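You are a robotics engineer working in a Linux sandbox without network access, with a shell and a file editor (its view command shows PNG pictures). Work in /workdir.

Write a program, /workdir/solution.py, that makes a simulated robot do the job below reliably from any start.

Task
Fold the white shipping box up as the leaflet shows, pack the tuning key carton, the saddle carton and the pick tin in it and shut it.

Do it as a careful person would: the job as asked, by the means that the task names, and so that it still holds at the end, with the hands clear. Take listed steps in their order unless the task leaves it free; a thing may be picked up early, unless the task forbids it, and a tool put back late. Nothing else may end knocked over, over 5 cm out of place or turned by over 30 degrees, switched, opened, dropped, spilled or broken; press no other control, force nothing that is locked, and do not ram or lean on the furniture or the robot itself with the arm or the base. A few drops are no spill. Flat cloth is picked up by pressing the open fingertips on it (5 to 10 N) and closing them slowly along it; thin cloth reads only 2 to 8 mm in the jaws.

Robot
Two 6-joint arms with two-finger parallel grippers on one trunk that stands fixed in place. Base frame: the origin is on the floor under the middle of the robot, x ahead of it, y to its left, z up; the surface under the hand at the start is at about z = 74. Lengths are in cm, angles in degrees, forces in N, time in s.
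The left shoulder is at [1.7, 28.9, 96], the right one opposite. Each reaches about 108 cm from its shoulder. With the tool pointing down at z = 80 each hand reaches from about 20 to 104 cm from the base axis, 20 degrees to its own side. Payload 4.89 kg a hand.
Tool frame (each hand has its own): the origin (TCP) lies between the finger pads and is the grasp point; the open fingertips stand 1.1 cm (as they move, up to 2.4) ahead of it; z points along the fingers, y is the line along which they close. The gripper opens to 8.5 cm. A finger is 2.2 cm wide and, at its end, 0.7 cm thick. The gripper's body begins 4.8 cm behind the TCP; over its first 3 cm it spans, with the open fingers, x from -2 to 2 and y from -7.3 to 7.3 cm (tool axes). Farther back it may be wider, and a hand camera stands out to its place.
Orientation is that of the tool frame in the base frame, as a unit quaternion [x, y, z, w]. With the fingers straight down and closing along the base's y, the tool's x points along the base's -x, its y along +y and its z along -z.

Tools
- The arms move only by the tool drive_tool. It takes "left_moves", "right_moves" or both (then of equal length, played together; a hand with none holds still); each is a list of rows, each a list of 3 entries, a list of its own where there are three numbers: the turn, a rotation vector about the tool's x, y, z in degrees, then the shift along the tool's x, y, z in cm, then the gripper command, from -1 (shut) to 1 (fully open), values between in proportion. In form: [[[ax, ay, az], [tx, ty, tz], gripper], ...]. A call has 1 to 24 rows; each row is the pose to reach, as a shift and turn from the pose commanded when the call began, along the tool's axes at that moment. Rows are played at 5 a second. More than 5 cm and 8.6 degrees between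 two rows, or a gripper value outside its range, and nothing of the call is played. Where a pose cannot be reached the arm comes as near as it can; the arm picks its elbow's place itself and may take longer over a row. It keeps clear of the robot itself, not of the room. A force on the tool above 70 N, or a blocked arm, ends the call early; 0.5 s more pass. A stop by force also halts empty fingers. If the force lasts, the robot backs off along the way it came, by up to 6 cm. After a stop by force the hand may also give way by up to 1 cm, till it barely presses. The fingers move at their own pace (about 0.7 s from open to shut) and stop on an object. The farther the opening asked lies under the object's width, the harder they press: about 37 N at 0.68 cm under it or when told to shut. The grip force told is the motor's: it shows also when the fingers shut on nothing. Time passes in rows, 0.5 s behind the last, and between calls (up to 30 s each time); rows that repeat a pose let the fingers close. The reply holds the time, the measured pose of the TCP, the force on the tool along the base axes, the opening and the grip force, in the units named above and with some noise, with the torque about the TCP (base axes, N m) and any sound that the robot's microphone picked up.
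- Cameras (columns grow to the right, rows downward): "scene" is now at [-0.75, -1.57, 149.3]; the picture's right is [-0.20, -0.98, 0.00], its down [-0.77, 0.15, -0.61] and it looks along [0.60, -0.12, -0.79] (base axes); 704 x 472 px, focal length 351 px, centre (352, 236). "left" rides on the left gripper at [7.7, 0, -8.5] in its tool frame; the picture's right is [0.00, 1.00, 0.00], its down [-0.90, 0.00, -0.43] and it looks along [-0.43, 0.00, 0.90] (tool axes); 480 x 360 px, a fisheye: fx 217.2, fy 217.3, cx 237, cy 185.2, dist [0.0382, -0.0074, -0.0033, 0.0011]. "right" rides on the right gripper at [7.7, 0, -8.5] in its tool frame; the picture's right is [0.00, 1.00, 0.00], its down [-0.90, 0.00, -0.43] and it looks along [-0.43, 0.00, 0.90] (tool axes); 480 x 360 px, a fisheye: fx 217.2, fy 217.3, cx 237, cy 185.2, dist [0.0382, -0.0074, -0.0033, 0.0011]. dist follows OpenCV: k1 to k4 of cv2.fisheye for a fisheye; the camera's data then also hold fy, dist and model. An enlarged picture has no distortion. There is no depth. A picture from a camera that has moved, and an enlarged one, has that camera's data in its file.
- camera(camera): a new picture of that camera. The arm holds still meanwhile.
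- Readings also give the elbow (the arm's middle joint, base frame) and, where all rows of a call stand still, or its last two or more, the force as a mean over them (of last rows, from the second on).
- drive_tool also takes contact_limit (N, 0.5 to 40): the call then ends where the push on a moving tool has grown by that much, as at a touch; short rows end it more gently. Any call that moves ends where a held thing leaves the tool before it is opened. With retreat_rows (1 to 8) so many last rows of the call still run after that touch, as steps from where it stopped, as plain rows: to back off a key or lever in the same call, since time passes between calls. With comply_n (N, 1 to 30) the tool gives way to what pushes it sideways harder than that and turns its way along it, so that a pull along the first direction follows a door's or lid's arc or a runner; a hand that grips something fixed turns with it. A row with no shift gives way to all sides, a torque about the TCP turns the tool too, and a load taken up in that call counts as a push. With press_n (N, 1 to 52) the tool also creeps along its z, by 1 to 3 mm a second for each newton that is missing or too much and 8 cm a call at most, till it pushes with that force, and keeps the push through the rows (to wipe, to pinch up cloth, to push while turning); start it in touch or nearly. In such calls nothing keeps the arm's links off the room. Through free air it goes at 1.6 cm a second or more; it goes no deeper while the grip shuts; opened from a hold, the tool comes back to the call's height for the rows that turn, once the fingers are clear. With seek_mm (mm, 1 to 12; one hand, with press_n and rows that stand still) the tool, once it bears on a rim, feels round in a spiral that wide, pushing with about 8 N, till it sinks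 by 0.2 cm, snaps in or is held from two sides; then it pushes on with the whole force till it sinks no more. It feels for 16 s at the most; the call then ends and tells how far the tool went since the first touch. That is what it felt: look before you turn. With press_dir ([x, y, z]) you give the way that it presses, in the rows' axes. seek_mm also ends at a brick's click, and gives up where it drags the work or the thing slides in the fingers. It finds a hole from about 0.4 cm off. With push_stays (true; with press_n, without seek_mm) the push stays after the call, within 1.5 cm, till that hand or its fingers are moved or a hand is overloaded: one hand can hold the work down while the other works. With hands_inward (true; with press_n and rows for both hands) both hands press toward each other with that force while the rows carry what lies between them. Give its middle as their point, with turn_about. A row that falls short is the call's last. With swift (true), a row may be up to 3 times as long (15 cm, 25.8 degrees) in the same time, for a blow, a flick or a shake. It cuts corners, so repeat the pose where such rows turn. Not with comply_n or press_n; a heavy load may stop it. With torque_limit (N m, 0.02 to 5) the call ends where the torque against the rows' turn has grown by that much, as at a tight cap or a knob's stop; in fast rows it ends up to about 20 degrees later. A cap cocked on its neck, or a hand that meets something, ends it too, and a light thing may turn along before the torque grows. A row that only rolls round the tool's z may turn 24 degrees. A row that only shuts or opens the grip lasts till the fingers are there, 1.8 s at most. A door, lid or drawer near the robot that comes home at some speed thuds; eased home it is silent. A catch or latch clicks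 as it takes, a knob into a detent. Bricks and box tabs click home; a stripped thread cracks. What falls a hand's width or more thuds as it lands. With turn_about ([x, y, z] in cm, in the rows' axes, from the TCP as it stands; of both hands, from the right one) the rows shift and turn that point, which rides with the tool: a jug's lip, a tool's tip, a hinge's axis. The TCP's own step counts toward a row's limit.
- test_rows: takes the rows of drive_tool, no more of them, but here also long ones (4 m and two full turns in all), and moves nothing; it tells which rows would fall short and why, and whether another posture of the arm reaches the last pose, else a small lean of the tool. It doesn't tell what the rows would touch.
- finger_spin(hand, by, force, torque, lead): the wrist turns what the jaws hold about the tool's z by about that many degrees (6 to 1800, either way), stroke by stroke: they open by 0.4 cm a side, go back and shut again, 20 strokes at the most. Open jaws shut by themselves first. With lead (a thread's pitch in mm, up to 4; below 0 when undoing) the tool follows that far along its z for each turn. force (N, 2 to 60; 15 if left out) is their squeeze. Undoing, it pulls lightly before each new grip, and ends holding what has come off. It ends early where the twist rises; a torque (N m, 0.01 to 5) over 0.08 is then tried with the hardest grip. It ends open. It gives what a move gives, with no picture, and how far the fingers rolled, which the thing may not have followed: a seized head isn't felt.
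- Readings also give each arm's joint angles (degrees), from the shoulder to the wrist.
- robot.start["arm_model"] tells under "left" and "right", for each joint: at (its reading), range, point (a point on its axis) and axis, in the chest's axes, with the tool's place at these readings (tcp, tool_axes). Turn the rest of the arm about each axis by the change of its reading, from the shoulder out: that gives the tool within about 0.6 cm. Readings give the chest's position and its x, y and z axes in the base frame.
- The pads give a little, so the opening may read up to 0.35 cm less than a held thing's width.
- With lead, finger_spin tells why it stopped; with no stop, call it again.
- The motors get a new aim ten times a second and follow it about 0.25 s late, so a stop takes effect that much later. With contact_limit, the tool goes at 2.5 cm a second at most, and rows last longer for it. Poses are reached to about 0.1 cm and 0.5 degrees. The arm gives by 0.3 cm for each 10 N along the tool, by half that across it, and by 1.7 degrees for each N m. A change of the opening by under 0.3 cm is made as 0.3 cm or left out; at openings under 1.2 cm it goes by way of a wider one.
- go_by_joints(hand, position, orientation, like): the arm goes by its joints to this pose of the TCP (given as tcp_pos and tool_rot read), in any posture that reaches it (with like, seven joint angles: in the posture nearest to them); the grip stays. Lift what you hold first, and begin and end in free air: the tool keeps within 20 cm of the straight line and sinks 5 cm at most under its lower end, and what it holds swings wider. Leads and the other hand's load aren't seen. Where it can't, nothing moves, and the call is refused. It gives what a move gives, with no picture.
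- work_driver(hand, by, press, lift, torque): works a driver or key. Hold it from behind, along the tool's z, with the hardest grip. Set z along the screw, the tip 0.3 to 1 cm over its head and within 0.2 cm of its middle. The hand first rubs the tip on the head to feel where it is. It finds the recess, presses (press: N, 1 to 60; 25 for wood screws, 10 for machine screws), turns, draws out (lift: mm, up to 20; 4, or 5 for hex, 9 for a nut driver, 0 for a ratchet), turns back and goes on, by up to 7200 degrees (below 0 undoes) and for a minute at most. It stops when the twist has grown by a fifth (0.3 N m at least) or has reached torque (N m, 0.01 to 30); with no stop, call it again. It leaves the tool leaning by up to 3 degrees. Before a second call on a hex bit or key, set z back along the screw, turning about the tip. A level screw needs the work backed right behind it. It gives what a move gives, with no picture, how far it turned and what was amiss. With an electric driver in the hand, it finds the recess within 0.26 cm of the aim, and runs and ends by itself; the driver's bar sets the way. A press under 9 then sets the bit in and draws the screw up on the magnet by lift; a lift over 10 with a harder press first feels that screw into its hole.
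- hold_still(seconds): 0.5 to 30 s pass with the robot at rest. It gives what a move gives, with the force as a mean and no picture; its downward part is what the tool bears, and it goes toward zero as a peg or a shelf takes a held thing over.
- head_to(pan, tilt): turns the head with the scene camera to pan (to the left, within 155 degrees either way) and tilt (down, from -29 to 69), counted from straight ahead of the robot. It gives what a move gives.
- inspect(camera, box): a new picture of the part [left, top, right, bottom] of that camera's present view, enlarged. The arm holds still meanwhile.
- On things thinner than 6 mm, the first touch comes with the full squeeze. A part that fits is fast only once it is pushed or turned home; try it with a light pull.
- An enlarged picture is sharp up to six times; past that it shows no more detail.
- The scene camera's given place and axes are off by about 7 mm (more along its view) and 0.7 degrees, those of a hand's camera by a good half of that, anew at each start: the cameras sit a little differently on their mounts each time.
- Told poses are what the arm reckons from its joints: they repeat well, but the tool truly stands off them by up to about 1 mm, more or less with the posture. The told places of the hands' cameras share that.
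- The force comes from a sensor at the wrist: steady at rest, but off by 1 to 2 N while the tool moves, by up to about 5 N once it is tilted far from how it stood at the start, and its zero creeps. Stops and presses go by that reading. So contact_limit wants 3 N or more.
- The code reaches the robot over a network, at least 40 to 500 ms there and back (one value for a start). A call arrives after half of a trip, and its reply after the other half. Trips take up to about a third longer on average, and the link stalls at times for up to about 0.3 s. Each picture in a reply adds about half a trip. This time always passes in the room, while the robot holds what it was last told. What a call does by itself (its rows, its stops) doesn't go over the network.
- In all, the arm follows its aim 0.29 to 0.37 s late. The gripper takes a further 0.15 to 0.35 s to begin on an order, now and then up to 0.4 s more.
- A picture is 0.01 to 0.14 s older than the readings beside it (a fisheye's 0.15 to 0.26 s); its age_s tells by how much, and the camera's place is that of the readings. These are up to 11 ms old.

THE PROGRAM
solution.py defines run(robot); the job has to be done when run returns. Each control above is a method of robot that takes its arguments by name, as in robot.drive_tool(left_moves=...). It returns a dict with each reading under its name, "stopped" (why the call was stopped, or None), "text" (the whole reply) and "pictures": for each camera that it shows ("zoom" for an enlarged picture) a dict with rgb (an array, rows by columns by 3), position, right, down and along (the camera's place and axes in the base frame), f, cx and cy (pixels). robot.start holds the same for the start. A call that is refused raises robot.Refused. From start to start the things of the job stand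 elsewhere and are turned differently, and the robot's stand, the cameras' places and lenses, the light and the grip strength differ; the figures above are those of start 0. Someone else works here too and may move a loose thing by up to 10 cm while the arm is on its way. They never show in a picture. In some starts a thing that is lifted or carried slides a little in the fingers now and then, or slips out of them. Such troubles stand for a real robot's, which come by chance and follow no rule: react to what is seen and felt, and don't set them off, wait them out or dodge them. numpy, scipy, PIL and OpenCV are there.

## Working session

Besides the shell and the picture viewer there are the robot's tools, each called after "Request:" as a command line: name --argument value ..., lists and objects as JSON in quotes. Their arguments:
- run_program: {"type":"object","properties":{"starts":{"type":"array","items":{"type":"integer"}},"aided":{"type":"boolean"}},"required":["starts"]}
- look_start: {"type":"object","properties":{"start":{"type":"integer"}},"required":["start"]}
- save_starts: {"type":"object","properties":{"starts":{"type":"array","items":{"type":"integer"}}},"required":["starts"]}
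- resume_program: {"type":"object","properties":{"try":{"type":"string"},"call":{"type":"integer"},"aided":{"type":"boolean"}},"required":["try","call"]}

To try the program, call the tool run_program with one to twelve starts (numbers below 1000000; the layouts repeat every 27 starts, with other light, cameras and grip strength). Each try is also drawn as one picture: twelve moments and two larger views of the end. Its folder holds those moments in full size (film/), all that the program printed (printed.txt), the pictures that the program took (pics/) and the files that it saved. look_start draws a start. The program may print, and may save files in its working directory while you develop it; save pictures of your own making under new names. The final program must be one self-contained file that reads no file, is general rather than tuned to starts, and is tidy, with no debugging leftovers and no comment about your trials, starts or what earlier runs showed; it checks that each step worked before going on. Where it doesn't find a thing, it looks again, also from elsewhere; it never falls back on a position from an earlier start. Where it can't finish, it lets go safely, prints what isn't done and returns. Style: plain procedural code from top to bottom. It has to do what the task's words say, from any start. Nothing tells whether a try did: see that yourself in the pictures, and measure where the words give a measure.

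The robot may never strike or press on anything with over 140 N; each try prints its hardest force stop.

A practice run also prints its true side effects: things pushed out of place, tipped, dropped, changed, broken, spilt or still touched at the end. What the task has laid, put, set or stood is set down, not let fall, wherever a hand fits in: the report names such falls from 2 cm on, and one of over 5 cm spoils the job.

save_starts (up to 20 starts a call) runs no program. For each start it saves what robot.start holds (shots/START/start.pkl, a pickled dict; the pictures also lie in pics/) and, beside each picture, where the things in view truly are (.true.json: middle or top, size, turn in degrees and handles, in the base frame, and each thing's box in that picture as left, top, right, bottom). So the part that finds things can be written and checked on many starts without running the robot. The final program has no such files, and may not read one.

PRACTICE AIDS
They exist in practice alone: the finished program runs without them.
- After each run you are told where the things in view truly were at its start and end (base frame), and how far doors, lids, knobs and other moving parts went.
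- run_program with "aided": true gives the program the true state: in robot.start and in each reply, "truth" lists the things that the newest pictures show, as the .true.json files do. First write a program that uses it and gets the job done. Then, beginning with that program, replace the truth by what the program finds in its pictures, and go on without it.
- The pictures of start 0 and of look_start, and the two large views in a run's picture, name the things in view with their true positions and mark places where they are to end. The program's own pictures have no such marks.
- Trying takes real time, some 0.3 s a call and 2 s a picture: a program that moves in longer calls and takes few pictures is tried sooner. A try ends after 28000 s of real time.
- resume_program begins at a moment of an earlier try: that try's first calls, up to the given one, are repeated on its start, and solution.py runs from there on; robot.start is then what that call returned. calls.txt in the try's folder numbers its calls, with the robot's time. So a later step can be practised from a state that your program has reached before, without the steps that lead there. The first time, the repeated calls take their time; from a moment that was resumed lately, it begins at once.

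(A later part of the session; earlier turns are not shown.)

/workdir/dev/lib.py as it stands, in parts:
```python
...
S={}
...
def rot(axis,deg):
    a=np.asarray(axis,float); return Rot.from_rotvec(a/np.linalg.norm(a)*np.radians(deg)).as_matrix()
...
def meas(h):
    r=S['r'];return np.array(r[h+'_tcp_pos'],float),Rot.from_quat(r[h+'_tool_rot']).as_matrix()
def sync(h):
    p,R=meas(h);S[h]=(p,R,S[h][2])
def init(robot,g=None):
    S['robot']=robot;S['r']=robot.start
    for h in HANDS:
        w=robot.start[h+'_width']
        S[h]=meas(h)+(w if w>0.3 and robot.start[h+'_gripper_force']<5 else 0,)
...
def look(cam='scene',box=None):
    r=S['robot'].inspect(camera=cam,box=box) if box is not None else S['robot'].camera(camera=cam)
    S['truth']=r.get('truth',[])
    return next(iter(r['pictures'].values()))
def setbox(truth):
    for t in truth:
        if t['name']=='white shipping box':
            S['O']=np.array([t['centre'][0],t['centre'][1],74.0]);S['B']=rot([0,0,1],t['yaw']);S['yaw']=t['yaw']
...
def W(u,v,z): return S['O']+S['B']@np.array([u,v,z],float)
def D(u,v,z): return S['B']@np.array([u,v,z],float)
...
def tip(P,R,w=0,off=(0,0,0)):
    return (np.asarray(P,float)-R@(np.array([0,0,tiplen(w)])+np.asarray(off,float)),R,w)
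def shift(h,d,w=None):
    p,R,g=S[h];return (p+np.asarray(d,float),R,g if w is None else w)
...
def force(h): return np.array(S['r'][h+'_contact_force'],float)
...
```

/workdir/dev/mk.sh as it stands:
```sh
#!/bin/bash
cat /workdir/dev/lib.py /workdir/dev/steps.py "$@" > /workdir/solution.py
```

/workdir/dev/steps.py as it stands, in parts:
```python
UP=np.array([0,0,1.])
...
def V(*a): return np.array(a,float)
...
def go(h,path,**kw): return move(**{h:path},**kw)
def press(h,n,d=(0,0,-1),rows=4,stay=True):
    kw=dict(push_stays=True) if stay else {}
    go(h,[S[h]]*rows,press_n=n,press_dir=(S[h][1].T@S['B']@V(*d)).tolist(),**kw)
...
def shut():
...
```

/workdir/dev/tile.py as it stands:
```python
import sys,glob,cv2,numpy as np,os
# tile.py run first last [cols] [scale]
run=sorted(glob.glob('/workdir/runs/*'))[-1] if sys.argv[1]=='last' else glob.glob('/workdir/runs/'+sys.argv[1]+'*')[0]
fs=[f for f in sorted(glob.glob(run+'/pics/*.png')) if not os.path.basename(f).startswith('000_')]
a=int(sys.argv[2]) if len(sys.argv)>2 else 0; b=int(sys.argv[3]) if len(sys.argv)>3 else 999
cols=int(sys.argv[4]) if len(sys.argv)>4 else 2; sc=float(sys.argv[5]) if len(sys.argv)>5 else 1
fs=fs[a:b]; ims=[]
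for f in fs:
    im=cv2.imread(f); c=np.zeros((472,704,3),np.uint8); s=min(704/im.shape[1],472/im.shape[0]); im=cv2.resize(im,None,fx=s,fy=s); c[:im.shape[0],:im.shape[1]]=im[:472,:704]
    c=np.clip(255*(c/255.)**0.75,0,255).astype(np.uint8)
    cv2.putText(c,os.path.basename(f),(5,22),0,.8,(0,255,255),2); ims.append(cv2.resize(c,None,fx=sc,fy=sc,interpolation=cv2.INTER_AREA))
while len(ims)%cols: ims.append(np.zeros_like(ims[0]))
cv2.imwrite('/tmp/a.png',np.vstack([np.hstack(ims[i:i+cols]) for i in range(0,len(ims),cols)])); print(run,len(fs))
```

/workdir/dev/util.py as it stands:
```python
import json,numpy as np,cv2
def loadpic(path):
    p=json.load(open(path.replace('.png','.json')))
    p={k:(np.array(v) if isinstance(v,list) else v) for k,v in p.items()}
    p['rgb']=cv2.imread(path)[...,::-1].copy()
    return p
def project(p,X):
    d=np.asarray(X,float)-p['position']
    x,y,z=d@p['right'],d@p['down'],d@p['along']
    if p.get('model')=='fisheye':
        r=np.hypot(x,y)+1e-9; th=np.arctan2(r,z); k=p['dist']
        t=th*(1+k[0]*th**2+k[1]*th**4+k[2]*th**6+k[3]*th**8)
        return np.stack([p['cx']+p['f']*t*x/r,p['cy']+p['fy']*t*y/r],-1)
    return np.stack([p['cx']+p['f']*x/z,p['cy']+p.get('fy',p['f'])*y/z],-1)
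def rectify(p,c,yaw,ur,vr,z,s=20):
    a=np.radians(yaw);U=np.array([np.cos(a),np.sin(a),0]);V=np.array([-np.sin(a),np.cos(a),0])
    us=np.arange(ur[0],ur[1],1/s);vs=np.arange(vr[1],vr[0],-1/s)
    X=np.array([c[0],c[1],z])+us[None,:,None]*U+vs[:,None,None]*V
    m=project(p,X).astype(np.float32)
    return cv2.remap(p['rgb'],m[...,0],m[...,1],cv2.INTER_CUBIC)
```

Request:
resume_program --try "030_start11" --call 151 --aided true

```text
start 11: the program ran to its end; ended at 501 s after 38 calls; force stops 0; side effects: none; picture: runs/033_start11/film.png
truly, at the start (base frame, cm): white shipping box middle [53.9, -26.1, 74.1], turned 172.0 degrees; tuning key carton middle [43.4, -5.8, 75.2], turned -64.0 degrees; white shipping box inside top [53.8, -26.2, 74.3], turned 172.0 degrees; saddle carton middle [78.2, -5.7, 75.0], turned -2.0 degrees; pick tin middle [68.8, 0.3, 74.9], turned 97.0 degrees; folded yellow t-shirt middle [55.2, 20.5, 77.1], turned -89.0 degrees; folded yellow t-shirt middle [55.5, 21.0, 75.0], turned -91.0 degrees; white shipping box left lid wing middle [60.8, -47.6, 74.1], turned to 0.0 degrees (shut 90.0, open 0.0); white shipping box lid middle [51.2, -46.0, 74.1], turned to 0.0 degrees (shut 90.0, open 0.0); white shipping box lid flap middle [50.0, -55.3, 74.1], turned to 0.0 degrees (shut 90.0, open 0.0); white shipping box back wall middle [52.5, -36.3, 74.1], turned to -0.0 degrees (shut 90.0, open 0.0); white shipping box left back ear middle [63.2, -37.6, 74.1], turned to 0.0 degrees (shut 90.0, open 0.0); black power plug middle [54.5, -60.8, 74.6], turned -90.0 degrees; white shipping box right lid wing middle [41.5, -45.1, 74.1], turned to 0.0 degrees (shut 90.0, open 0.0); white shipping box inner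 wall middle [56.0, -9.9, 74.1], turned to -0.0 degrees (shut 90.0, open 0.0); black power plug middle [54.5, -64.4, 74.6], turned -90.0 degrees
truly, at the end (base frame, cm): white shipping box middle [55.0, -16.4, 74.2], turned 178.0 degrees; tuning key carton middle [43.3, -5.7, 75.2], turned -64.0 degrees; white shipping box inside top [55.0, -16.6, 74.3], turned 178.0 degrees; saddle carton middle [78.2, -5.7, 75.0], turned -2.0 degrees; pick tin middle [68.8, 0.3, 74.9], turned 97.0 degrees; white shipping box wall top middle [55.3, -9.1, 79.5], turned to 81.1 degrees (shut 90.0, open 0.0); white shipping box front wall middle [55.3, -8.8, 76.8], turned to 89.5 degrees (shut 90.0, open 0.0); white shipping box inner wall middle [55.3, -9.5, 76.9], turned to 98.1 degrees (shut 90.0, open 0.0); white shipping box lid flap middle [55.2, -9.9, 77.3], turned to 87.5 degrees (shut 90.0, open 0.0); white shipping box right front ear middle [50.1, -8.9, 76.8], turned to 89.6 degrees (shut 90.0, open 0.0); white shipping box lid middle [55.0, -17.2, 79.5], turned to 92.2 degrees (shut 90.0, open 0.0); white shipping box back wall middle [54.8, -24.2, 76.8], turned to 87.6 degrees (shut 90.0, open 0.0); white shipping box left lid wing middle [62.7, -17.1, 77.4], turned to 89.8 degrees (shut 90.0, open 0.0); white shipping box right lid wing middle [47.3, -16.6, 77.4], turned to 89.6 degrees (shut 90.0, open 0.0); white shipping box left side middle [63.2, -16.7, 76.8], turned to 89.3 degrees (shut 90.0, open 0.0); white shipping box right side middle [46.9, -16.2, 76.8], turned to 90.0 degrees (shut 90.0, open 0.0)
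truly, parts that move: white shipping box left lid wing turns from 90 (shut) to 0 (open) degrees: 0 at the start, 0 to 151.6 on the way, 89.8 at the end; white shipping box lid turns from 90 (shut) to 0 (open) degrees: 0 at the start, -1.6 to 92.2 on the way, 92.2 at the end; white shipping box lid flap turns from 90 (shut) to 0 (open) degrees: 0 at the start, -29.9 to 99.4 on the way, 87.5 at the end; white shipping box back wall turns from 90 (shut) to 0 (open) degrees: -0 at the start, -0 to 90.5 on the way, 87.6 at the end; white shipping box left back ear turns from 90 (shut) to 0 (open) degrees: 0 at the start, 0 to 90 on the way, 89.4 at the end; white shipping box right lid wing turns from 90 (shut) to 0 (open) degrees: 0 at the start, 0 to 151.2 on the way, 89.6 at the end; white shipping box inner wall turns from 90 (shut) to 0 (open) degrees: -0 at the start, -0 to 99.6 on the way, 98.1 at the end; white shipping box wall top turns from 90 (shut) to 0 (open) degrees: 80.9 at the start, 80.8 to 81.1 on the way, 81.1 at the end
[1.3 1.3 0.2] w0.3  
over | l tip[-0.21 -7.41  2.5 ] F[-0.6  0.2 -0.3] w1.0 | r tip[-0.01 22.61 12.33] F[-0.2  0.8 -0.2] w0.3  
    box [55.0, -17.0, 74.2] yaw 178.0 tilt 0 lid flap=99.4 lid=1.1 left lid wing=90.3 right lid wing=89.9 
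    box [55.0, -17.0, 74.2] yaw 178.0 tilt 0 lid flap=55.8 left lid wing=90.3 right lid wing=89.9 
 | l tip[ 0.01 -7.31  5.75] F[ 2.4 -0.5 11.3] w0.0 | r tip[ 0.02 21.37 20.01] F[ 0.4 -0.5 -1.1] w2.0  
 | l tip[-0.04 -7.34  5.69] F[ 1.9 -2.3 11.5] w0.0 | r tip[-0.05  5.26  7.32] F[2.  1.4 2.7] w8.4  
    box [55.0, -17.0, 74.1] yaw 178.0 tilt 0 lid=43.1 back wall=90.5 lid flap=55.7 left lid wing=90.3 
    box [55.0, -17.0, 74.2] yaw 178.0 tilt 0 lid=43.1 back wall=90.5 left lid wing=90.3 right lid wing=89.9 
 | l tip[ 0.02 -8.15  3.52] F[ 0.3 -1.2  1.7] w0.0 | r tip[-0.05  4.37  6.3 ] F[1.1 2.3 1.4] w8.4  
    box [55.0, -17.0, 74.1] yaw 178.0 tilt 0 lid=64.4 back wall=90.5 lid flap=55.7 left lid wing=90.3 
    box [55.0, -16.9, 74.1] yaw 178.0 tilt 0 lid=64.3 back wall=90.5 lid flap=55.7 left lid wing=90.3 right lid wing=89.9 
 | l tip[ 0.01 -6.63  8.19] F[ 0.5 -1.9  2.2] w0.0 | r tip[-0.06  4.5   6.29] F[1.2 3.2 0.7] w8.4  
    box [55.0, -17.2, 74.1] yaw 178.0 tilt 0 lid flap=91.2 lid=66.5 back wall=89.5 left lid wing=90.3 
 | l tip[-0.02 -7.05  6.6 ] F[0.6 0.7 1.1] w0.0 | r tip[-0.06  3.89  5.44] F[1.7 1.2 2.8] w8.4  
    box [55.0, -16.7, 74.1] yaw 178.0 tilt 0 lid flap=95.4 lid=80.7 back wall=88.8 left lid wing=90.3 
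 | l tip[  0.02 -12.01   9.98] F[0.6 0.1 0.6] w0.0 | r tip[-0.07  3.9   5.42] F[1.2 1.2 2.4] w8.4  
    box [55.0, -16.6, 74.1] yaw 178.0 tilt 0 lid=81.7 back wall=88.0 left lid wing=90.3 lid flap=94.4 right lid wing=89.9 
 | l tip[  0.01 -12.     9.98] F[0.3 0.2 0.5] w0.0 | r tip[-0.1   3.68  4.78] F[-0.1  0.3  1.6] w8.4  
    box [55.0, -16.4, 74.1] yaw 178.0 tilt 0 lid=92.0 back wall=87.6 left lid wing=89.8 right lid wing=89.6 lid flap=87.7 
    box [55.0, -16.4, 74.1] yaw 178.0 tilt 0 lid=92.2 back wall=87.6 left lid wing=89.8 right lid wing=89.6 lid flap=87.5 
    box [55.0, -16.4, 74.2] yaw 178.0 tilt 0 wall top=81.1 front wall=89.5 inner wall=98.1 lid flap=87.5 left front ear=89.6 right front ear=89.6 lid=92.2 back wall=87.6 left lid wing=89.8 right lid wing=89.6 left side=89.3 
    box [55.0, -16.4, 74.2] yaw 178.0 tilt 0 wall top=81.1 front wall=89.5 inner wall=98.1 lid flap=87.5 left front ear=89.6 right front ear=89.6 lid=92.2 back wall=87.6 left lid wing=89.8 right lid wing=89.6 left side=89.3
```

```bash
cd /workdir && python3 dev/tile.py last -12 99 3 0.55
```

```text
/workdir/runs/033_start11 12
```

View /tmp/a.png

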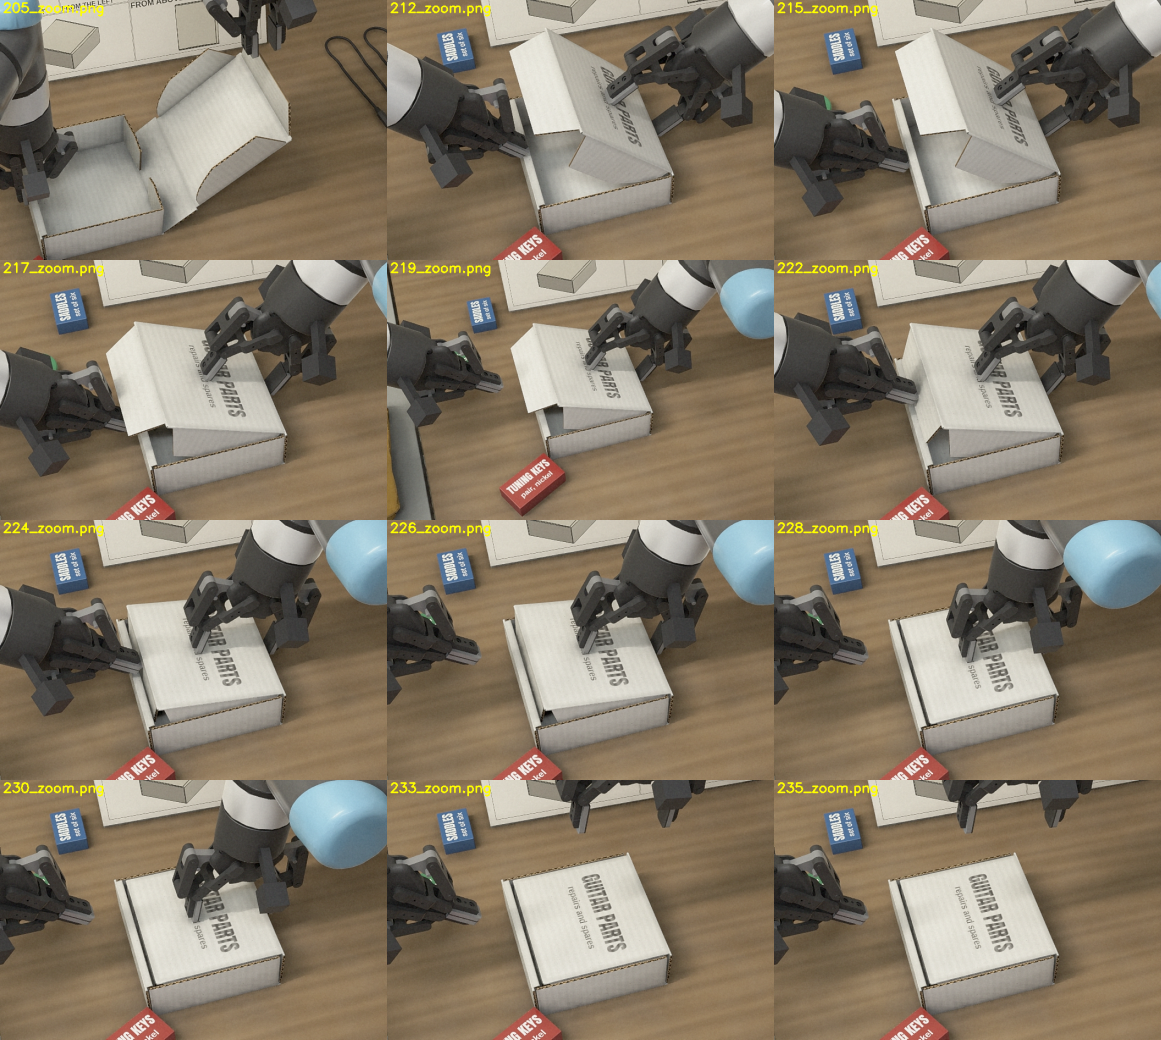

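```bash
cd /workdir
cp dev/steps.py dev/steps_033.py
python3 - <<'E'
import cv2,numpy as np
ims=[cv2.resize(cv2.imread(f'/workdir/shots/{i}/pics/000_scene.png'),None,fx=.56,fy=.56,interpolation=cv2.INTER_AREA) for i in range(27)]
ims.append(ims[0]*0)
for i,m in enumerate(ims): cv2.putText(m,str(i),(5,22),0,.8,(0,255,255),2)
cv2.imwrite('/tmp/a.png',np.vstack([np.hstack(ims[i:i+4]) for i in range(0,28,4)]))
E
```

```text
(no output)
```

View /tmp/a.png

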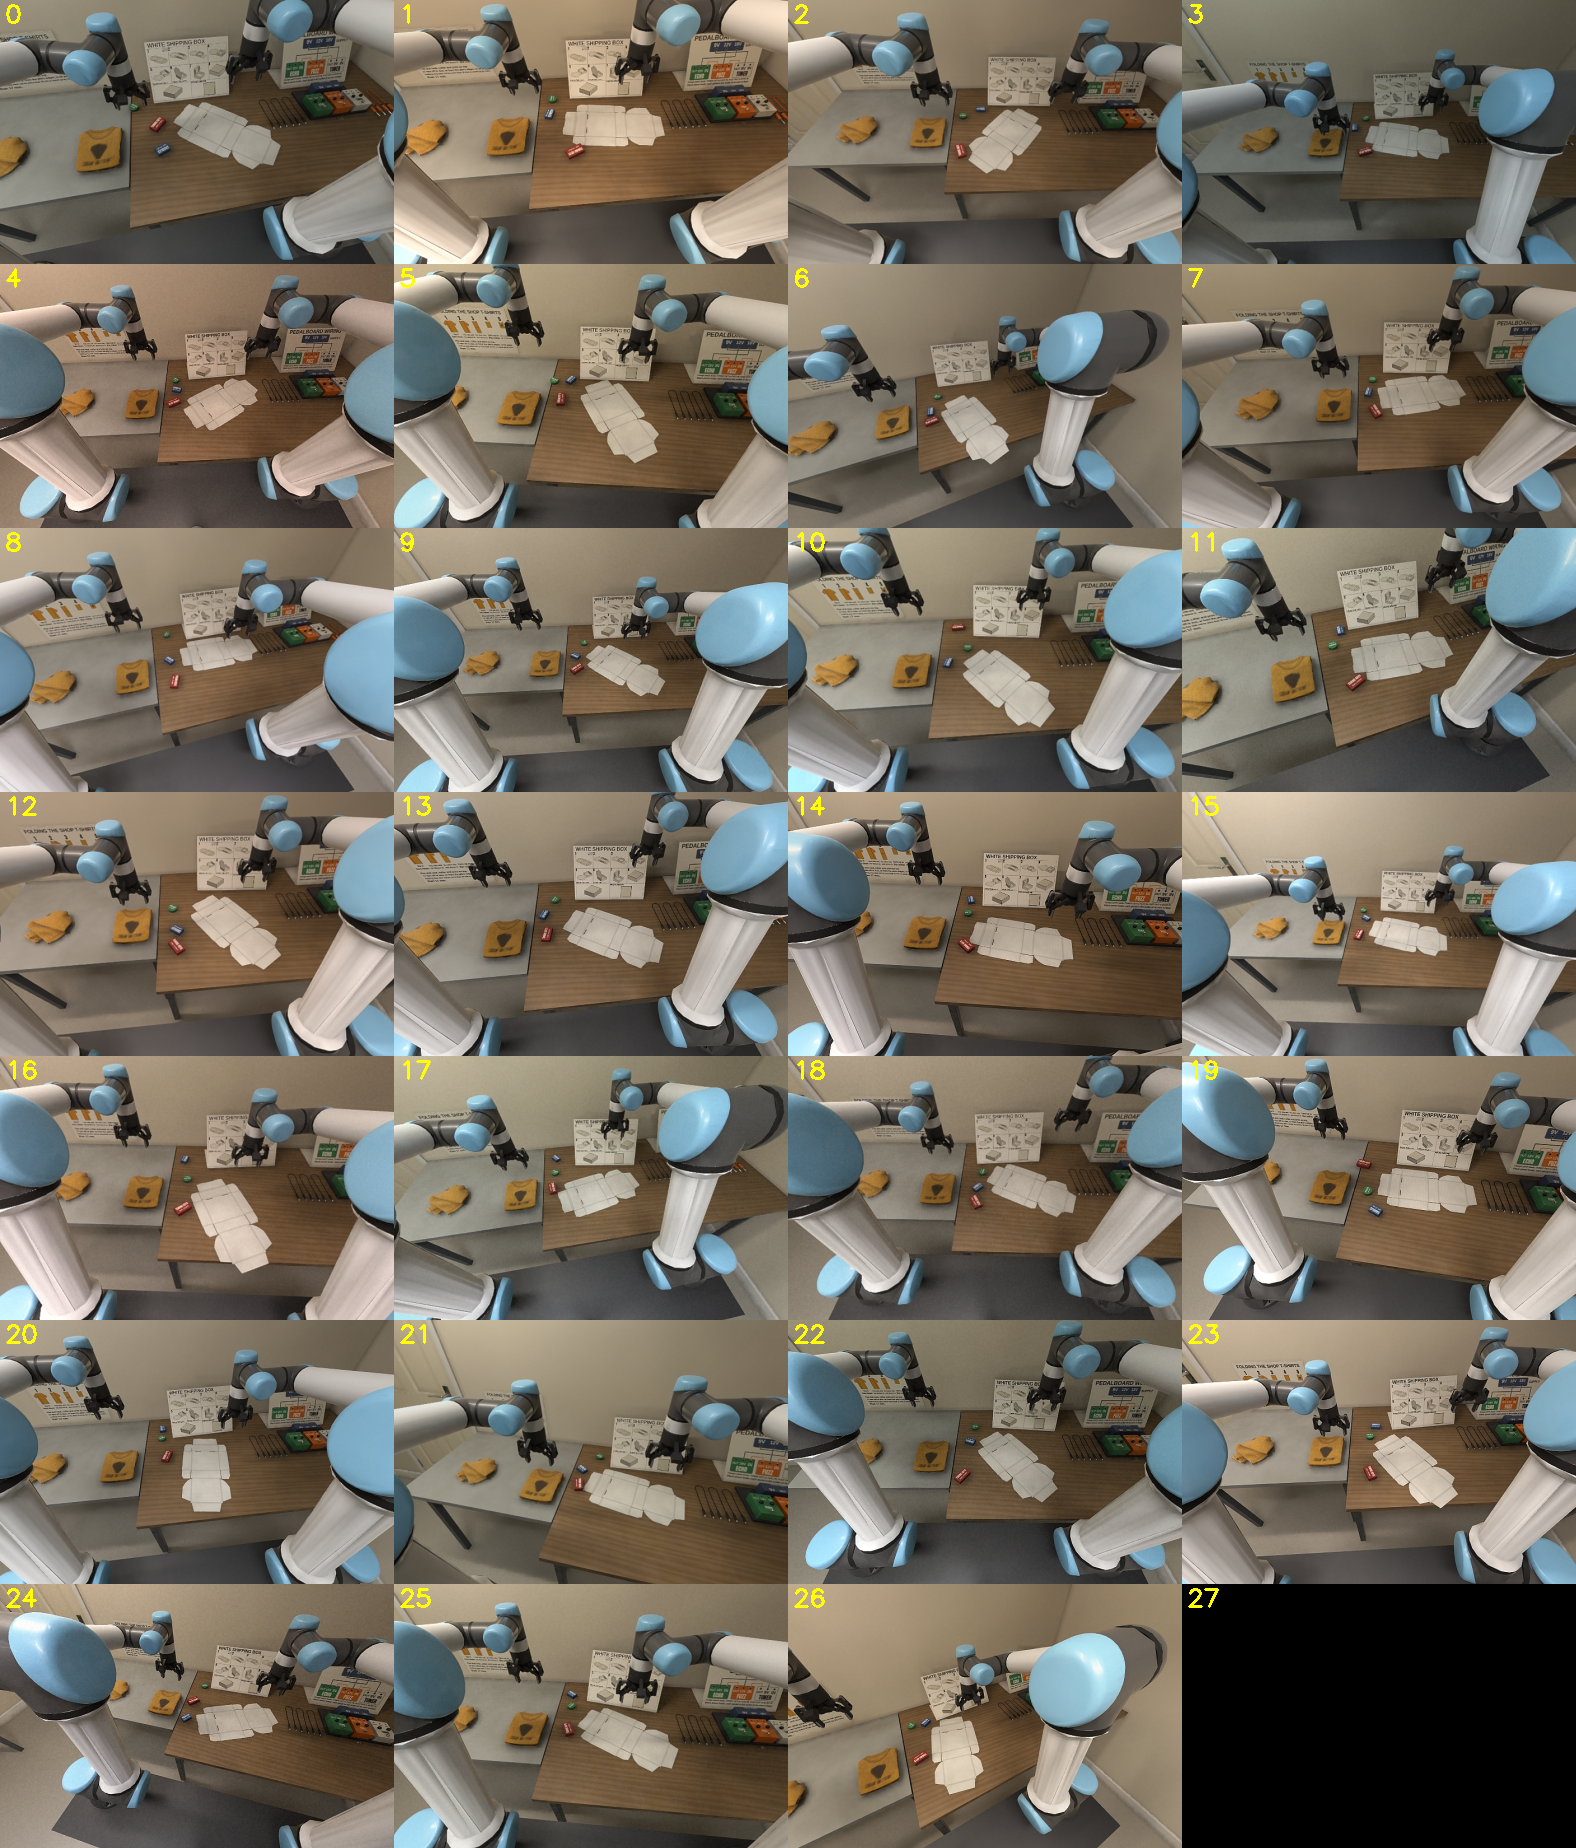

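```bash
cd /workdir && python3 - <<'E'
import cv2,numpy as np,sys,json
sys.path.insert(0,'dev')
from util import *
ims=[]
for i in range(27):
    p=loadpic(f'shots/{i}/pics/000_scene.png')
    m=rectify(p,(0,0),-90,(-35,70),(15,105),74,2.7)[...,::-1].copy()
    m=np.clip(m*1.4,0,255).astype(np.uint8)
    for x in(50,):cv2.line(m,(0,int((105-x)*2.7)),(400,int((105-x)*2.7)),(0,255,0),1)
    cv2.line(m,(int((20+35)*2.7),0),(int((20+35)*2.7),400),(0,255,0),1)
    cv2.putText(m,str(i),(5,22),0,.8,(0,255,255),2);ims.append(m)
    T=json.load(open(f'shots/{i}/pics/000_scene.true.json'))['things']
    print(i,np.round(p['position'],1),round(p['f']),[(t['centre'][:2],t['yaw'],t['foot_top_z'][0]) for t in T if t['name']=='white shipping box'],[t['centre'][:2] for t in T if t['name'] in('tuning key carton','saddle carton','pick tin')])
ims+= [ims[0]*0]*3
cv2.imwrite('/tmp/a.png',np.vstack([np.hstack(ims[i:i+6]) for i in range(0,30,6)]))
a=[cv2.imread(f'shots/{i}/pics/000_{c}.png') for i in (0,3,15) for c in('left','right')]
cv2.imwrite('/tmp/b.png',np.vstack([np.hstack(a[0::2]),np.hstack(a[1::2])]))
E
```

```text
0 [ -0.8  -1.6 149.3] 351 [([58.6, -21.7], 139.0, 74.0)] [[64.3, 5.0], [49.3, 3.9], [78.4, 16.5]]
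1 [ -0.8  -0.6 149.1] 332 [([58.8, -9.7], 172.0, 74.0)] [[43.0, 4.2], [67.4, 16.8], [78.7, 15.8]]
2 [ -0.3  -0.2 149.7] 303 [([66.1, -17.9], 49.0, 74.0)] [[51.1, 11.8], [84.1, 0.7], [78.1, 11.9]]
3 [ 1.000e-01 -2.000e-01  1.504e+02] 301 [([73.6, -12.7], 167.0, 74.0)] [[62.0, 7.0], [82.4, 14.7], [92.1, 7.6]]
4 [ -0.5  -0.4 149.4] 264 [([52.2, -14.4], -150.0, 74.0)] [[54.5, 11.6], [65.2, 10.1], [74.3, 11.3]]
5 [ -0.3   0.4 149.7] 321 [([59.5, -7.2], 117.0, 74.0)] [[61.8, 20.5], [77.5, 16.8], [76.2, 26.7]]
6 [ -0.4  -2.9 150.4] 265 [([59.1, -12.6], 106.0, 74.0)] [[62.5, 9.3], [70.4, 9.3], [82.8, 3.4]]
7 [ -0.6  -0.4 149.4] 298 [([60.6, -22.8], -174.0, 74.0)] [[49.1, -1.2], [62.8, 2.1], [73.2, -0.6]]
8 [ -0.5  -2.1 149.7] 283 [([68.1, -27.9], 179.0, 74.0)] [[50.2, -2.0], [66.7, -1.0], [91.9, -2.4]]
9 [-1.000e-01 -5.000e-01  1.501e+02] 277 [([68.1, -19.3], 138.0, 74.0)] [[63.8, 5.4], [75.4, 6.6], [88.9, 0.3]]
10 [ -0.5  -0.5 149.4] 297 [([49.0, -9.0], 130.0, 74.0)] [[88.6, 13.0], [58.7, 17.4], [69.4, 6.2]]
11 [ -1.1  -2.5 149.1] 334 [([53.9, -26.1], 172.0, 74.0)] [[43.4, -5.8], [78.2, -5.7], [68.8, 0.3]]
12 [ -0.4  -0.8 149.5] 337 [([65.1, -21.6], 122.0, 74.0)] [[49.9, 4.1], [59.9, 3.7], [75.3, 5.6]]
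13 [ -0.5  -0.8 149.5] 316 [([55.5, -12.3], 149.0, 74.0)] [[54.8, 15.5], [68.9, 18.0], [80.5, 12.1]]
14 [  0.2   0.5 150.2] 347 [([64.5, -7.1], 171.0, 74.0)] [[57.5, 13.6], [93.2, 15.5], [81.5, 15.8]]
15 [  0.2   0.2 150.4] 266 [([70.9, -10.8], 165.0, 74.0)] [[67.7, 15.6], [84.6, 12.3], [93.8, 15.2]]
16 [ -0.2   0.4 149.8] 330 [([56.7, -10.7], 111.0, 74.0)] [[54.4, 9.2], [92.9, 11.3], [75.5, 8.6]]
17 [ -0.7  -1.3 149.3] 273 [([54.5, -10.5], -168.0, 74.0)] [[61.2, 12.5], [89.4, 9.6], [74.9, 10.5]]
18 [ -0.7   0.2 149.1] 283 [([59.6, -17.6], 154.0, 74.0)] [[45.7, 8.3], [55.9, 7.7], [68.3, 5.4]]
19 [ -0.6   1.3 149.4] 318 [([61.4, -8.5], 179.0, 74.0)] [[74.6, 21.7], [43.8, 9.9], [55.0, 15.8]]
20 [ -0.   -1.  150.2] 302 [([64.4, -13.1], 83.0, 74.0)] [[69.1, 9.5], [96.0, 12.9], [86.0, 13.1]]
21 [  0.6   1.7 151.6] 338 [([70.4, -1.0], 169.0, 74.0)] [[69.1, 21.9], [81.5, 23.0], [95.6, 14.5]]
22 [ -0.5  -0.  149.4] 285 [([56.2, -13.5], 126.0, 74.0)] [[41.4, 12.2], [66.2, 9.3], [79.4, 6.8]]
23 [ -0.2  -0.4 149.9] 317 [([62.8, -17.7], 122.0, 74.0)] [[53.1, 1.5], [90.0, -2.8], [80.8, 1.1]]
24 [ -0.7   1.9 149.5] 266 [([59.7, -2.9], -158.0, 74.0)] [[71.1, 22.4], [55.3, 22.9], [88.8, 18.0]]
25 [-1.000e-01  7.000e-01  1.501e+02] 324 [([62.4, -5.5], 153.0, 74.0)] [[60.9, 19.1], [89.6, 21.7], [79.1, 20.4]]
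26 [ -0.8  -4.1 150.5] 277 [([60.9, -14.7], 77.0, 74.0)] [[56.7, 6.1], [82.7, -2.6], [84.1, 6.5]]
```

View /tmp/a.png

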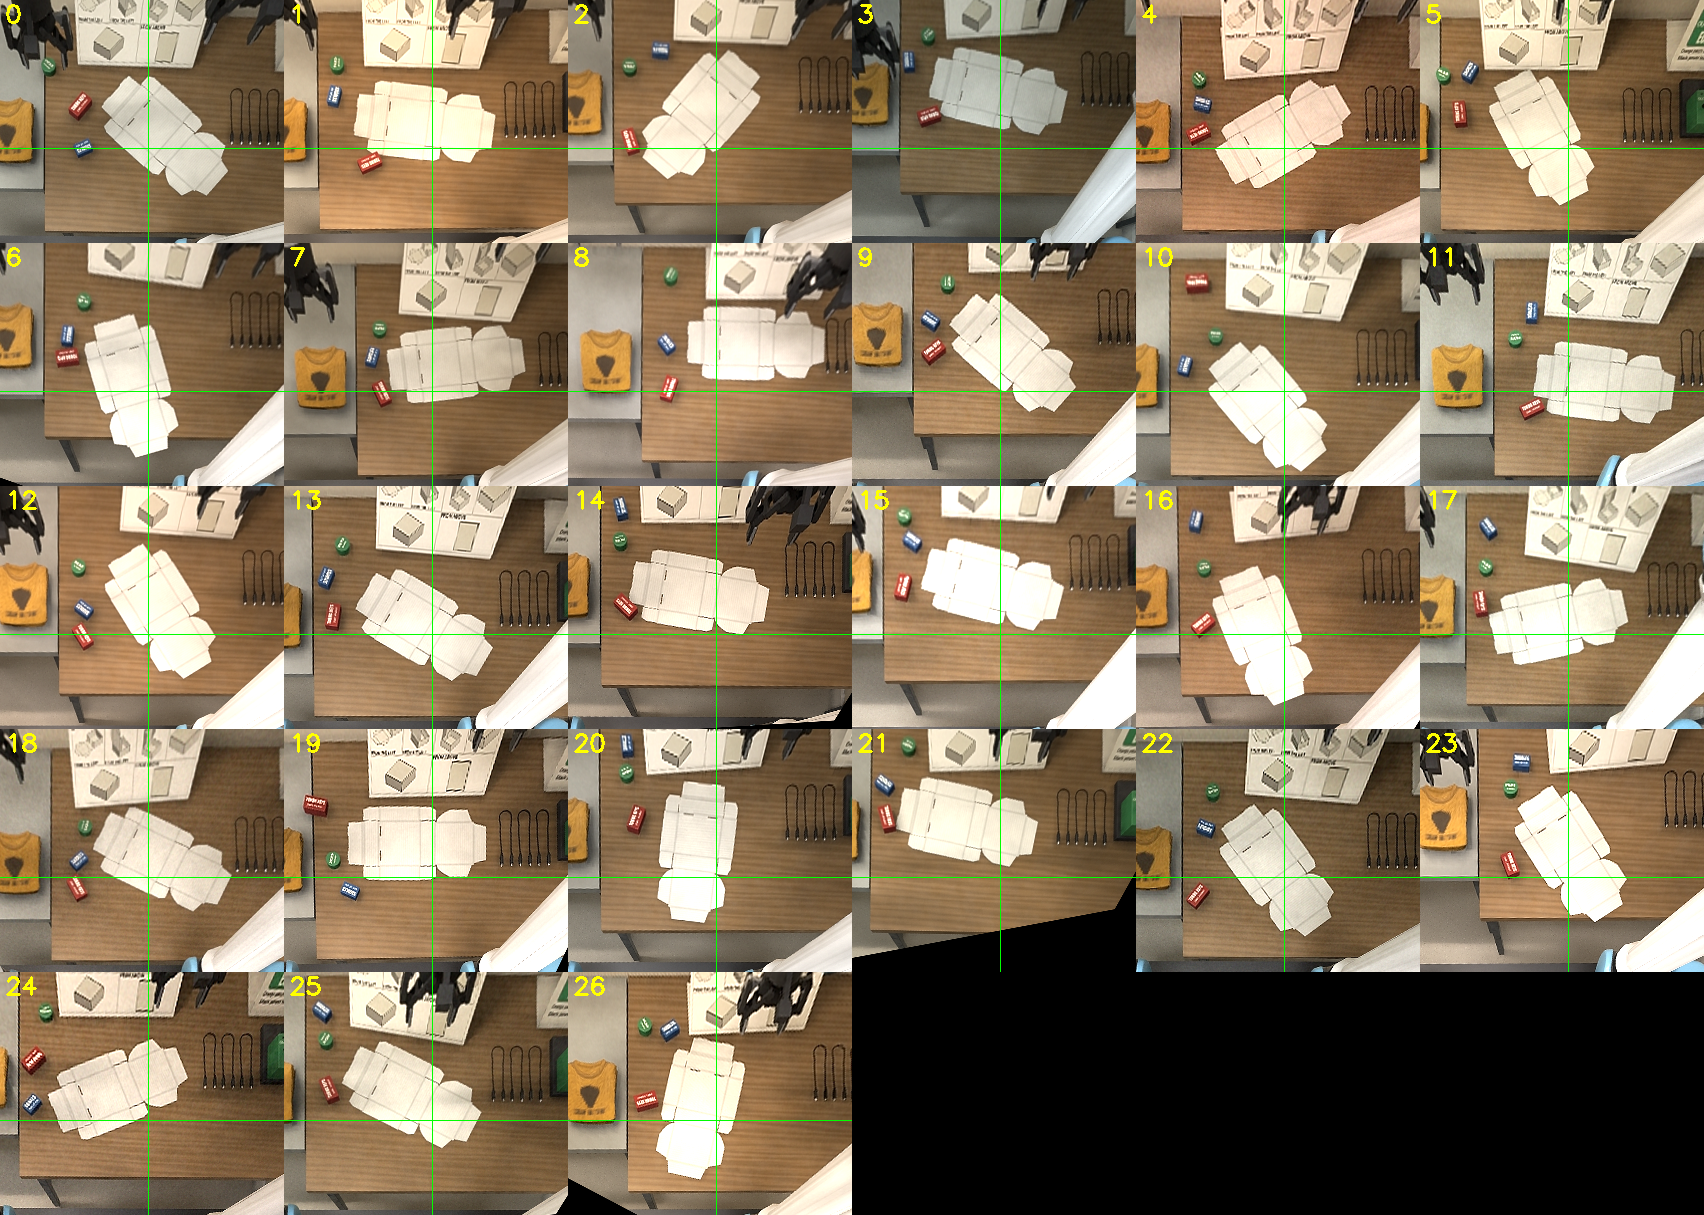

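View /tmp/b.png

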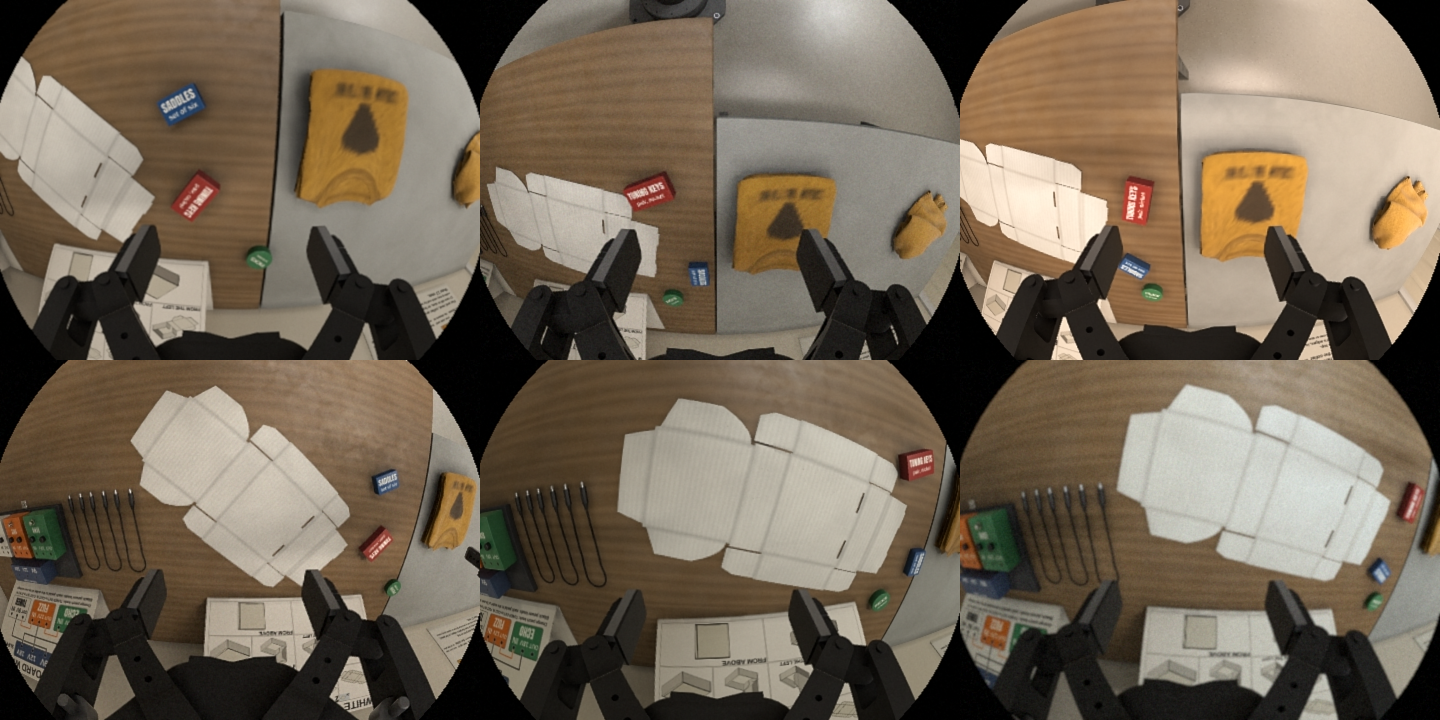

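```bash
cd /workdir && for r in 012 013 014 015 016 017; do echo "== $r"; grep -l "drag(" runs/${r}_*/solution.py; sed -n '/^def run/,$p' runs/${r}_*/solution.py | cut -c1-200 | head -14; head -12 runs/${r}_*/printed.txt | cut -c1-170; done | head -120
```

```text
== 012
runs/012_start1/solution.py
def run(robot):
    init(robot);setbox(robot.start['truth'])
    drag('right',[(58.8,-15,168),(48,-17,165)])
    refresh()
    go('right',P((14,6,14),lean(V(0,1,0),0,V(0,1,0)),5))
    hold('left',-1,0,lean(V(0,-1,0),40,V(0,1,0)));bstat('hold')
    fold_side('right',1);bstat()
    go('right',[P((12,12,14),lean(V(0,1,0),0,V(0,1,0)),5),P((-12,12,14),lean(V(0,1,0),0,V(0,1,0)),5)]);bstat()
    fold_side('right',-1);bstat()
[-0.02  4.93  0.28] [1.93 1.38 8.1 ]
[-3.89 -1.05  9.2 ]
    box [51.7, -14.7, 74.2] yaw 167.0 tilt 0 
hold | l tip[-1.07  0.03  0.95] F[ 5.  -1.3 24.6] w3.1 | r tip[14.15  5.95 13.75] F[-0.4 -0.1  0. ] w5.0  
edge 0.03225761889684575 5.138495626592858 [ 8.58 -0.28  1.4 ]
lifted [10.76 -0.39  3.9 ]
over [3.56 1.03 1.1 ]
    box [52.6, -14.9, 74.1] yaw 168.0 tilt 0 right side=107 
    box [52.6, -14.9, 74.1] yaw 168.0 tilt 0 right side=55 
 | l tip[-1.41 -0.08  0.92] F[-4.3 -4.  25.7] w3.2 | r tip[10.38  0.03  8.65] F[ 0.1  1.6 -0.9] w0.0  
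 | l tip[-1.4  -0.08  0.92] F[-4.  -1.  25.8] w3.2 | r tip[-12.19  12.04  14.23] F[-0.1 -0.2  0. ] w5.0  
edge 0.0613015026548811 5.748969229277069 [-9.45  0.49  0.2 ]
== 013
runs/013_start1/solution.py
def run(robot):
    init(robot);S['left']=S['left'][:2]+(3,);S['O']=V(51.4,-14.7,74);S['B']=rot(UP,167)
    release('left',8)
    go('right',[P((-12,10,16),lean(V(0,1,0),0,V(0,1,0)),0),P((14,10,16),lean(V(0,1,0),0,V(0,1,0)),0)])
    hold('left',-3,0,lean(V(0,-1,0),40,V(0,1,0)),w=0);refresh()
    e=V(1,0,0);H=(8.15,0,.15);R=lean(e,15,e)
    go('right',P((14,3,10),R))
    def fold(a0,a1,wait):
        pts=tip_path(H,e,UP,5.3,R,np.linspace(a0,a1,16),1.3)
        go('right',[P(p+V(0,1.5,0),R) for p in pts]+[P(pts[-1]+V(0,1.5,0),R)]*2);print(a1,'over',bforce('right'),here('right'));snap(half=50)
        if wait: still(wait);print('waited',bforce('right'))
        go('right',[P(p+V(0,1.5,0),R) for p in pts[::-1]]);snap(half=50)
    fold(45,110,0);fold(45,110,25);fold(45,130,0);fold(45,150,0);fold(45,172,0)
    still(25);snap(half=50)
    box [51.4, -14.7, 74.1] yaw 167.0 tilt 0 left side=55 right side=54 
110 over [3.29 0.86 0.1 ] [7.68 1.49 4.31]
    box [51.4, -14.7, 74.1] yaw 168.0 tilt 0 right side=110 left side=55 
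    box [51.4, -14.7, 74.1] yaw 168.0 tilt 0 right side=60 left side=55 
110 over [ 3.76  1.07 -0.4 ] [7.6  1.47 4.27]
    box [51.4, -14.7, 74.1] yaw 168.0 tilt 0 right side=111 left side=55 
waited [2.14 1.42 1.3 ]
    box [51.5, -14.7, 74.1] yaw 168.0 tilt 0 right side=65 left side=55 
130 over [3.17 0.94 0.2 ] [6.09 1.45 3.71]
    box [51.5, -14.7, 74.1] yaw 168.0 tilt 0 right side=130 left side=55 
    box [51.5, -14.7, 74.1] yaw 168.0 tilt 0 right side=71 left side=55 
150 over [10.14  1.42  6.6 ] [5.12 1.49 2.68]
== 014
runs/014_start1/solution.py
def run(robot):
    init(robot);S['left']=S['left'][:2]+(3,);S['O']=V(51.4,-14.7,74);S['B']=rot(UP,167)
    release('left',8)
    go('right',[P((-12,10,16),lean(V(0,1,0),0,V(0,1,0)),0),P((14,10,16),lean(V(0,1,0),0,V(0,1,0)),0)])
    hold('left',-2,0,lean(V(0,-1,0),40,V(0,1,0)),w=0);refresh()
    e=V(1,0,0);H=(8.15,0,.15);R=lean(e,15,e)
    go('right',P((14,3,10),R))
    def fold(a0,a1,wait):
        pts=tip_path(H,e,UP,5.3,R,np.linspace(a0,a1,16),1.3)
        go('right',[P(p+V(0,1.5,0),R) for p in pts]+[P(pts[-1]+V(0,1.5,0),R)]*2);print(a1,'over',bforce('right'),here('right'));snap(half=50)
        for i in range(wait): still(15)
        print('waited',wait*15,bforce('right'))
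        go('right',[P(p+V(0,1.5,0),R) for p in pts[::-1]]);snap(half=50)
    fold(45,135,0);fold(45,135,0);fold(45,135,1);fold(45,135,2);fold(45,135,4);fold(45,135,8)
    box [51.4, -14.7, 74.1] yaw 167.0 tilt 0 left side=55 right side=54 
135 over [3.53 0.71 1.2 ] [5.81 1.46 3.5 ]
    box [51.4, -14.7, 74.1] yaw 168.0 tilt 0 right side=135 left side=55 
waited 0 [3.53 0.71 1.2 ]
    box [51.4, -14.7, 74.1] yaw 168.0 tilt 0 right side=71 left side=55 
135 over [3.43 1.61 1.6 ] [5.77 1.48 3.43]
    box [51.4, -14.7, 74.1] yaw 168.0 tilt 0 right side=135 left side=55 right back ear=-2 right front ear=-2 
waited 0 [3.43 1.61 1.6 ]
    box [51.4, -14.7, 74.1] yaw 168.0 tilt 0 right side=76 left side=55 right back ear=-1 right front ear=-1 
135 over [3.59 0.01 1.3 ] [5.8  1.47 3.4 ]
    box [51.5, -14.7, 74.1] yaw 168.0 tilt 0 right side=135 left side=55 right back ear=-1 right front ear=-2 
waited 15 [1.95 0.45 1.5 ]
== 015
runs/015_start1/solution.py
def run(robot):
    init(robot);setbox(robot.start['truth'])
    def test(name,R,w,side,n,d,step=1.5,use=True):
        z=.3+reach(R,-UP)*(side==0)
        go('right',P((0,5,z+3),R,w,side));go('right',P((0,5,z+.3),R,w,side),step=2);press('right',n,stay=False)
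        o=S['O'].copy();kw=dict(press_n=n,press_dir=(S['right'][1].T@V(0,0,-1)).tolist()) if use else {}
        p0=meas('right')[0]
        if not use: go('right',shift('right',[0,0,-.03*n]))
        go('right',shift('right',d),step=step,**kw);f=force('right');p1=meas('right')[0];release('right',12);refresh()
        print(name,'F',f,'hand',p1-p0,'box',S['O']-o)
    R0=lean(V(0,1,0),0,V(1,0,0))
    test('vert 20',R0,8.5,0,20,V(0,-4,0))
    test('pad corner',lean(V(0,1,0),10,V(1,0,0)),8.5,-np.sign(R0[1,1]),8,V(-4,0,0))
    test('lean30',lean(V(1,0,0),20,V(1,0,0)),8.5,0,8,V(4,0,0))
    box [59.0, -12.8, 74.2] yaw 173.0 tilt 0 
vert 20 F [ 0.3  6.2 15.8] hand [ 0.19 -3.82 -0.07] box [ 0.2 -3.1  0. ]
    box [56.8, -12.3, 74.2] yaw 169.0 tilt 0 
pad corner F [2.2 0.2 5.1] hand [-3.83  0.12 -0.1 ] box [-2.2  0.5  0. ]
    box [60.2, -12.3, 74.2] yaw 169.0 tilt 0 
lean30 F [-4.1 -0.7  7.4] hand [ 3.88 -0.02  0.  ] box [3.4 0.  0. ]
    box [60.2, -11.1, 74.2] yaw 169.0 tilt 0 
vert 3 F [ 0.3 -1.5  3.2] hand [-0.01  4.01  0.  ] box [0.  1.2 0. ]
    box [60.3, -14.2, 74.2] yaw 169.0 tilt 0 
vert 8 slow F [-0.7  3.3  6. ] hand [ 0.   -3.87 -0.04] box [ 0.1 -3.1  0. ]
    box [60.4, -11.8, 74.2] yaw 169.0 tilt 0 
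vert 8 shut F [ 0.7 -3.2  6.6] hand [0.08 2.91 0.03] box [0.1 2.4 0. ]
== 016
runs/016_start1/solution.py
def run(robot):
    init(robot);setbox(robot.start['truth'])
    if not DRY: drag('right',[(58.8,-18,168),(49,-20,165)])
    refresh()
    sides();back_ears();front_ears();bstat()
    box [50.4, -17.8, 74.2] yaw 170.0 tilt 0 
edge 0.055951675073284274 5.041141536607604 [8.71 0.72 1.2 ]
lifted [11.47  2.33  4.  ]
    box [50.7, -17.9, 74.1] yaw 170.0 tilt 0 right side=15 
over [6.08 0.06 3.4 ]
    box [51.1, -18.0, 74.1] yaw 170.0 tilt 0 right side=138 right front ear=-7 right back ear=-7 
```

```bash
cd /workdir
cat > dev/e.py <<'E'
DRY=False
def down(yaw): return rot(UP,yaw)@np.diag([-1.,1,-1])
def seen():
    look('right');setbox(S['truth']);return np.r_[S['O'][:2],S['yaw']]
def run(robot):
    init(robot);setbox(robot.start['truth'])
    go('left',(V(45,40,100),down(0),8.5))
    c=W(0,6,0)
    for dx,dy,z,a in((-6,0,27,0),(0,-8,22,80),(0,8,22,-80)):
        go('right',(c+V(dx,dy,z),down(a),8.5));look('right')
    for v in(-9,7,22):
        go('right',(W(0,v,24)+V(2,0,0),down(0),8.5));look('right');look('right',[120,10,360,190])
    def test(u,v,du,dv,n,turn,h='right'):
        p0=np.r_[S['O'][:2],S['yaw']];a=W(u,v,.3);d=D(du,dv,0);R=down(0)
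        go(h,[tip(a+UP*8,R),tip(a+UP*.3,R)]);press(h,n,stay=False);q0=meas(h)[0]
        go(h,(S[h][0]+d,down(turn),0),step=1.5,press_n=n);f=force(h);q1=meas(h)[0];sync(h)
        go(h,[shift(h,UP*4),shift(h,UP*26)]);sync(h);p1=seen()
        print((u,v),(du,dv),n,'F',f,'hand',q1-q0,'point',W(u,v,.3)-a,'turn',p1[2]-p0[2],p1)
    test(0,29.5,-12,0,6,20);test(0,29.5,-12,0,10,20);test(0,24,-10,0,6,20);test(0,24,-10,0,10,0);test(0,29.5,-10,3,4,0)
    test(0,3,8,3,8,0);test(0,-16,6,-3,6,0);test(0,29.5,-8,-4,8,0)
E
dev/mk.sh dev/e.py; python3 dev/dry.py 66.1 -17.9 49
```

```text
(66.1, -17.9, 49.0) t=88 calls=40
```

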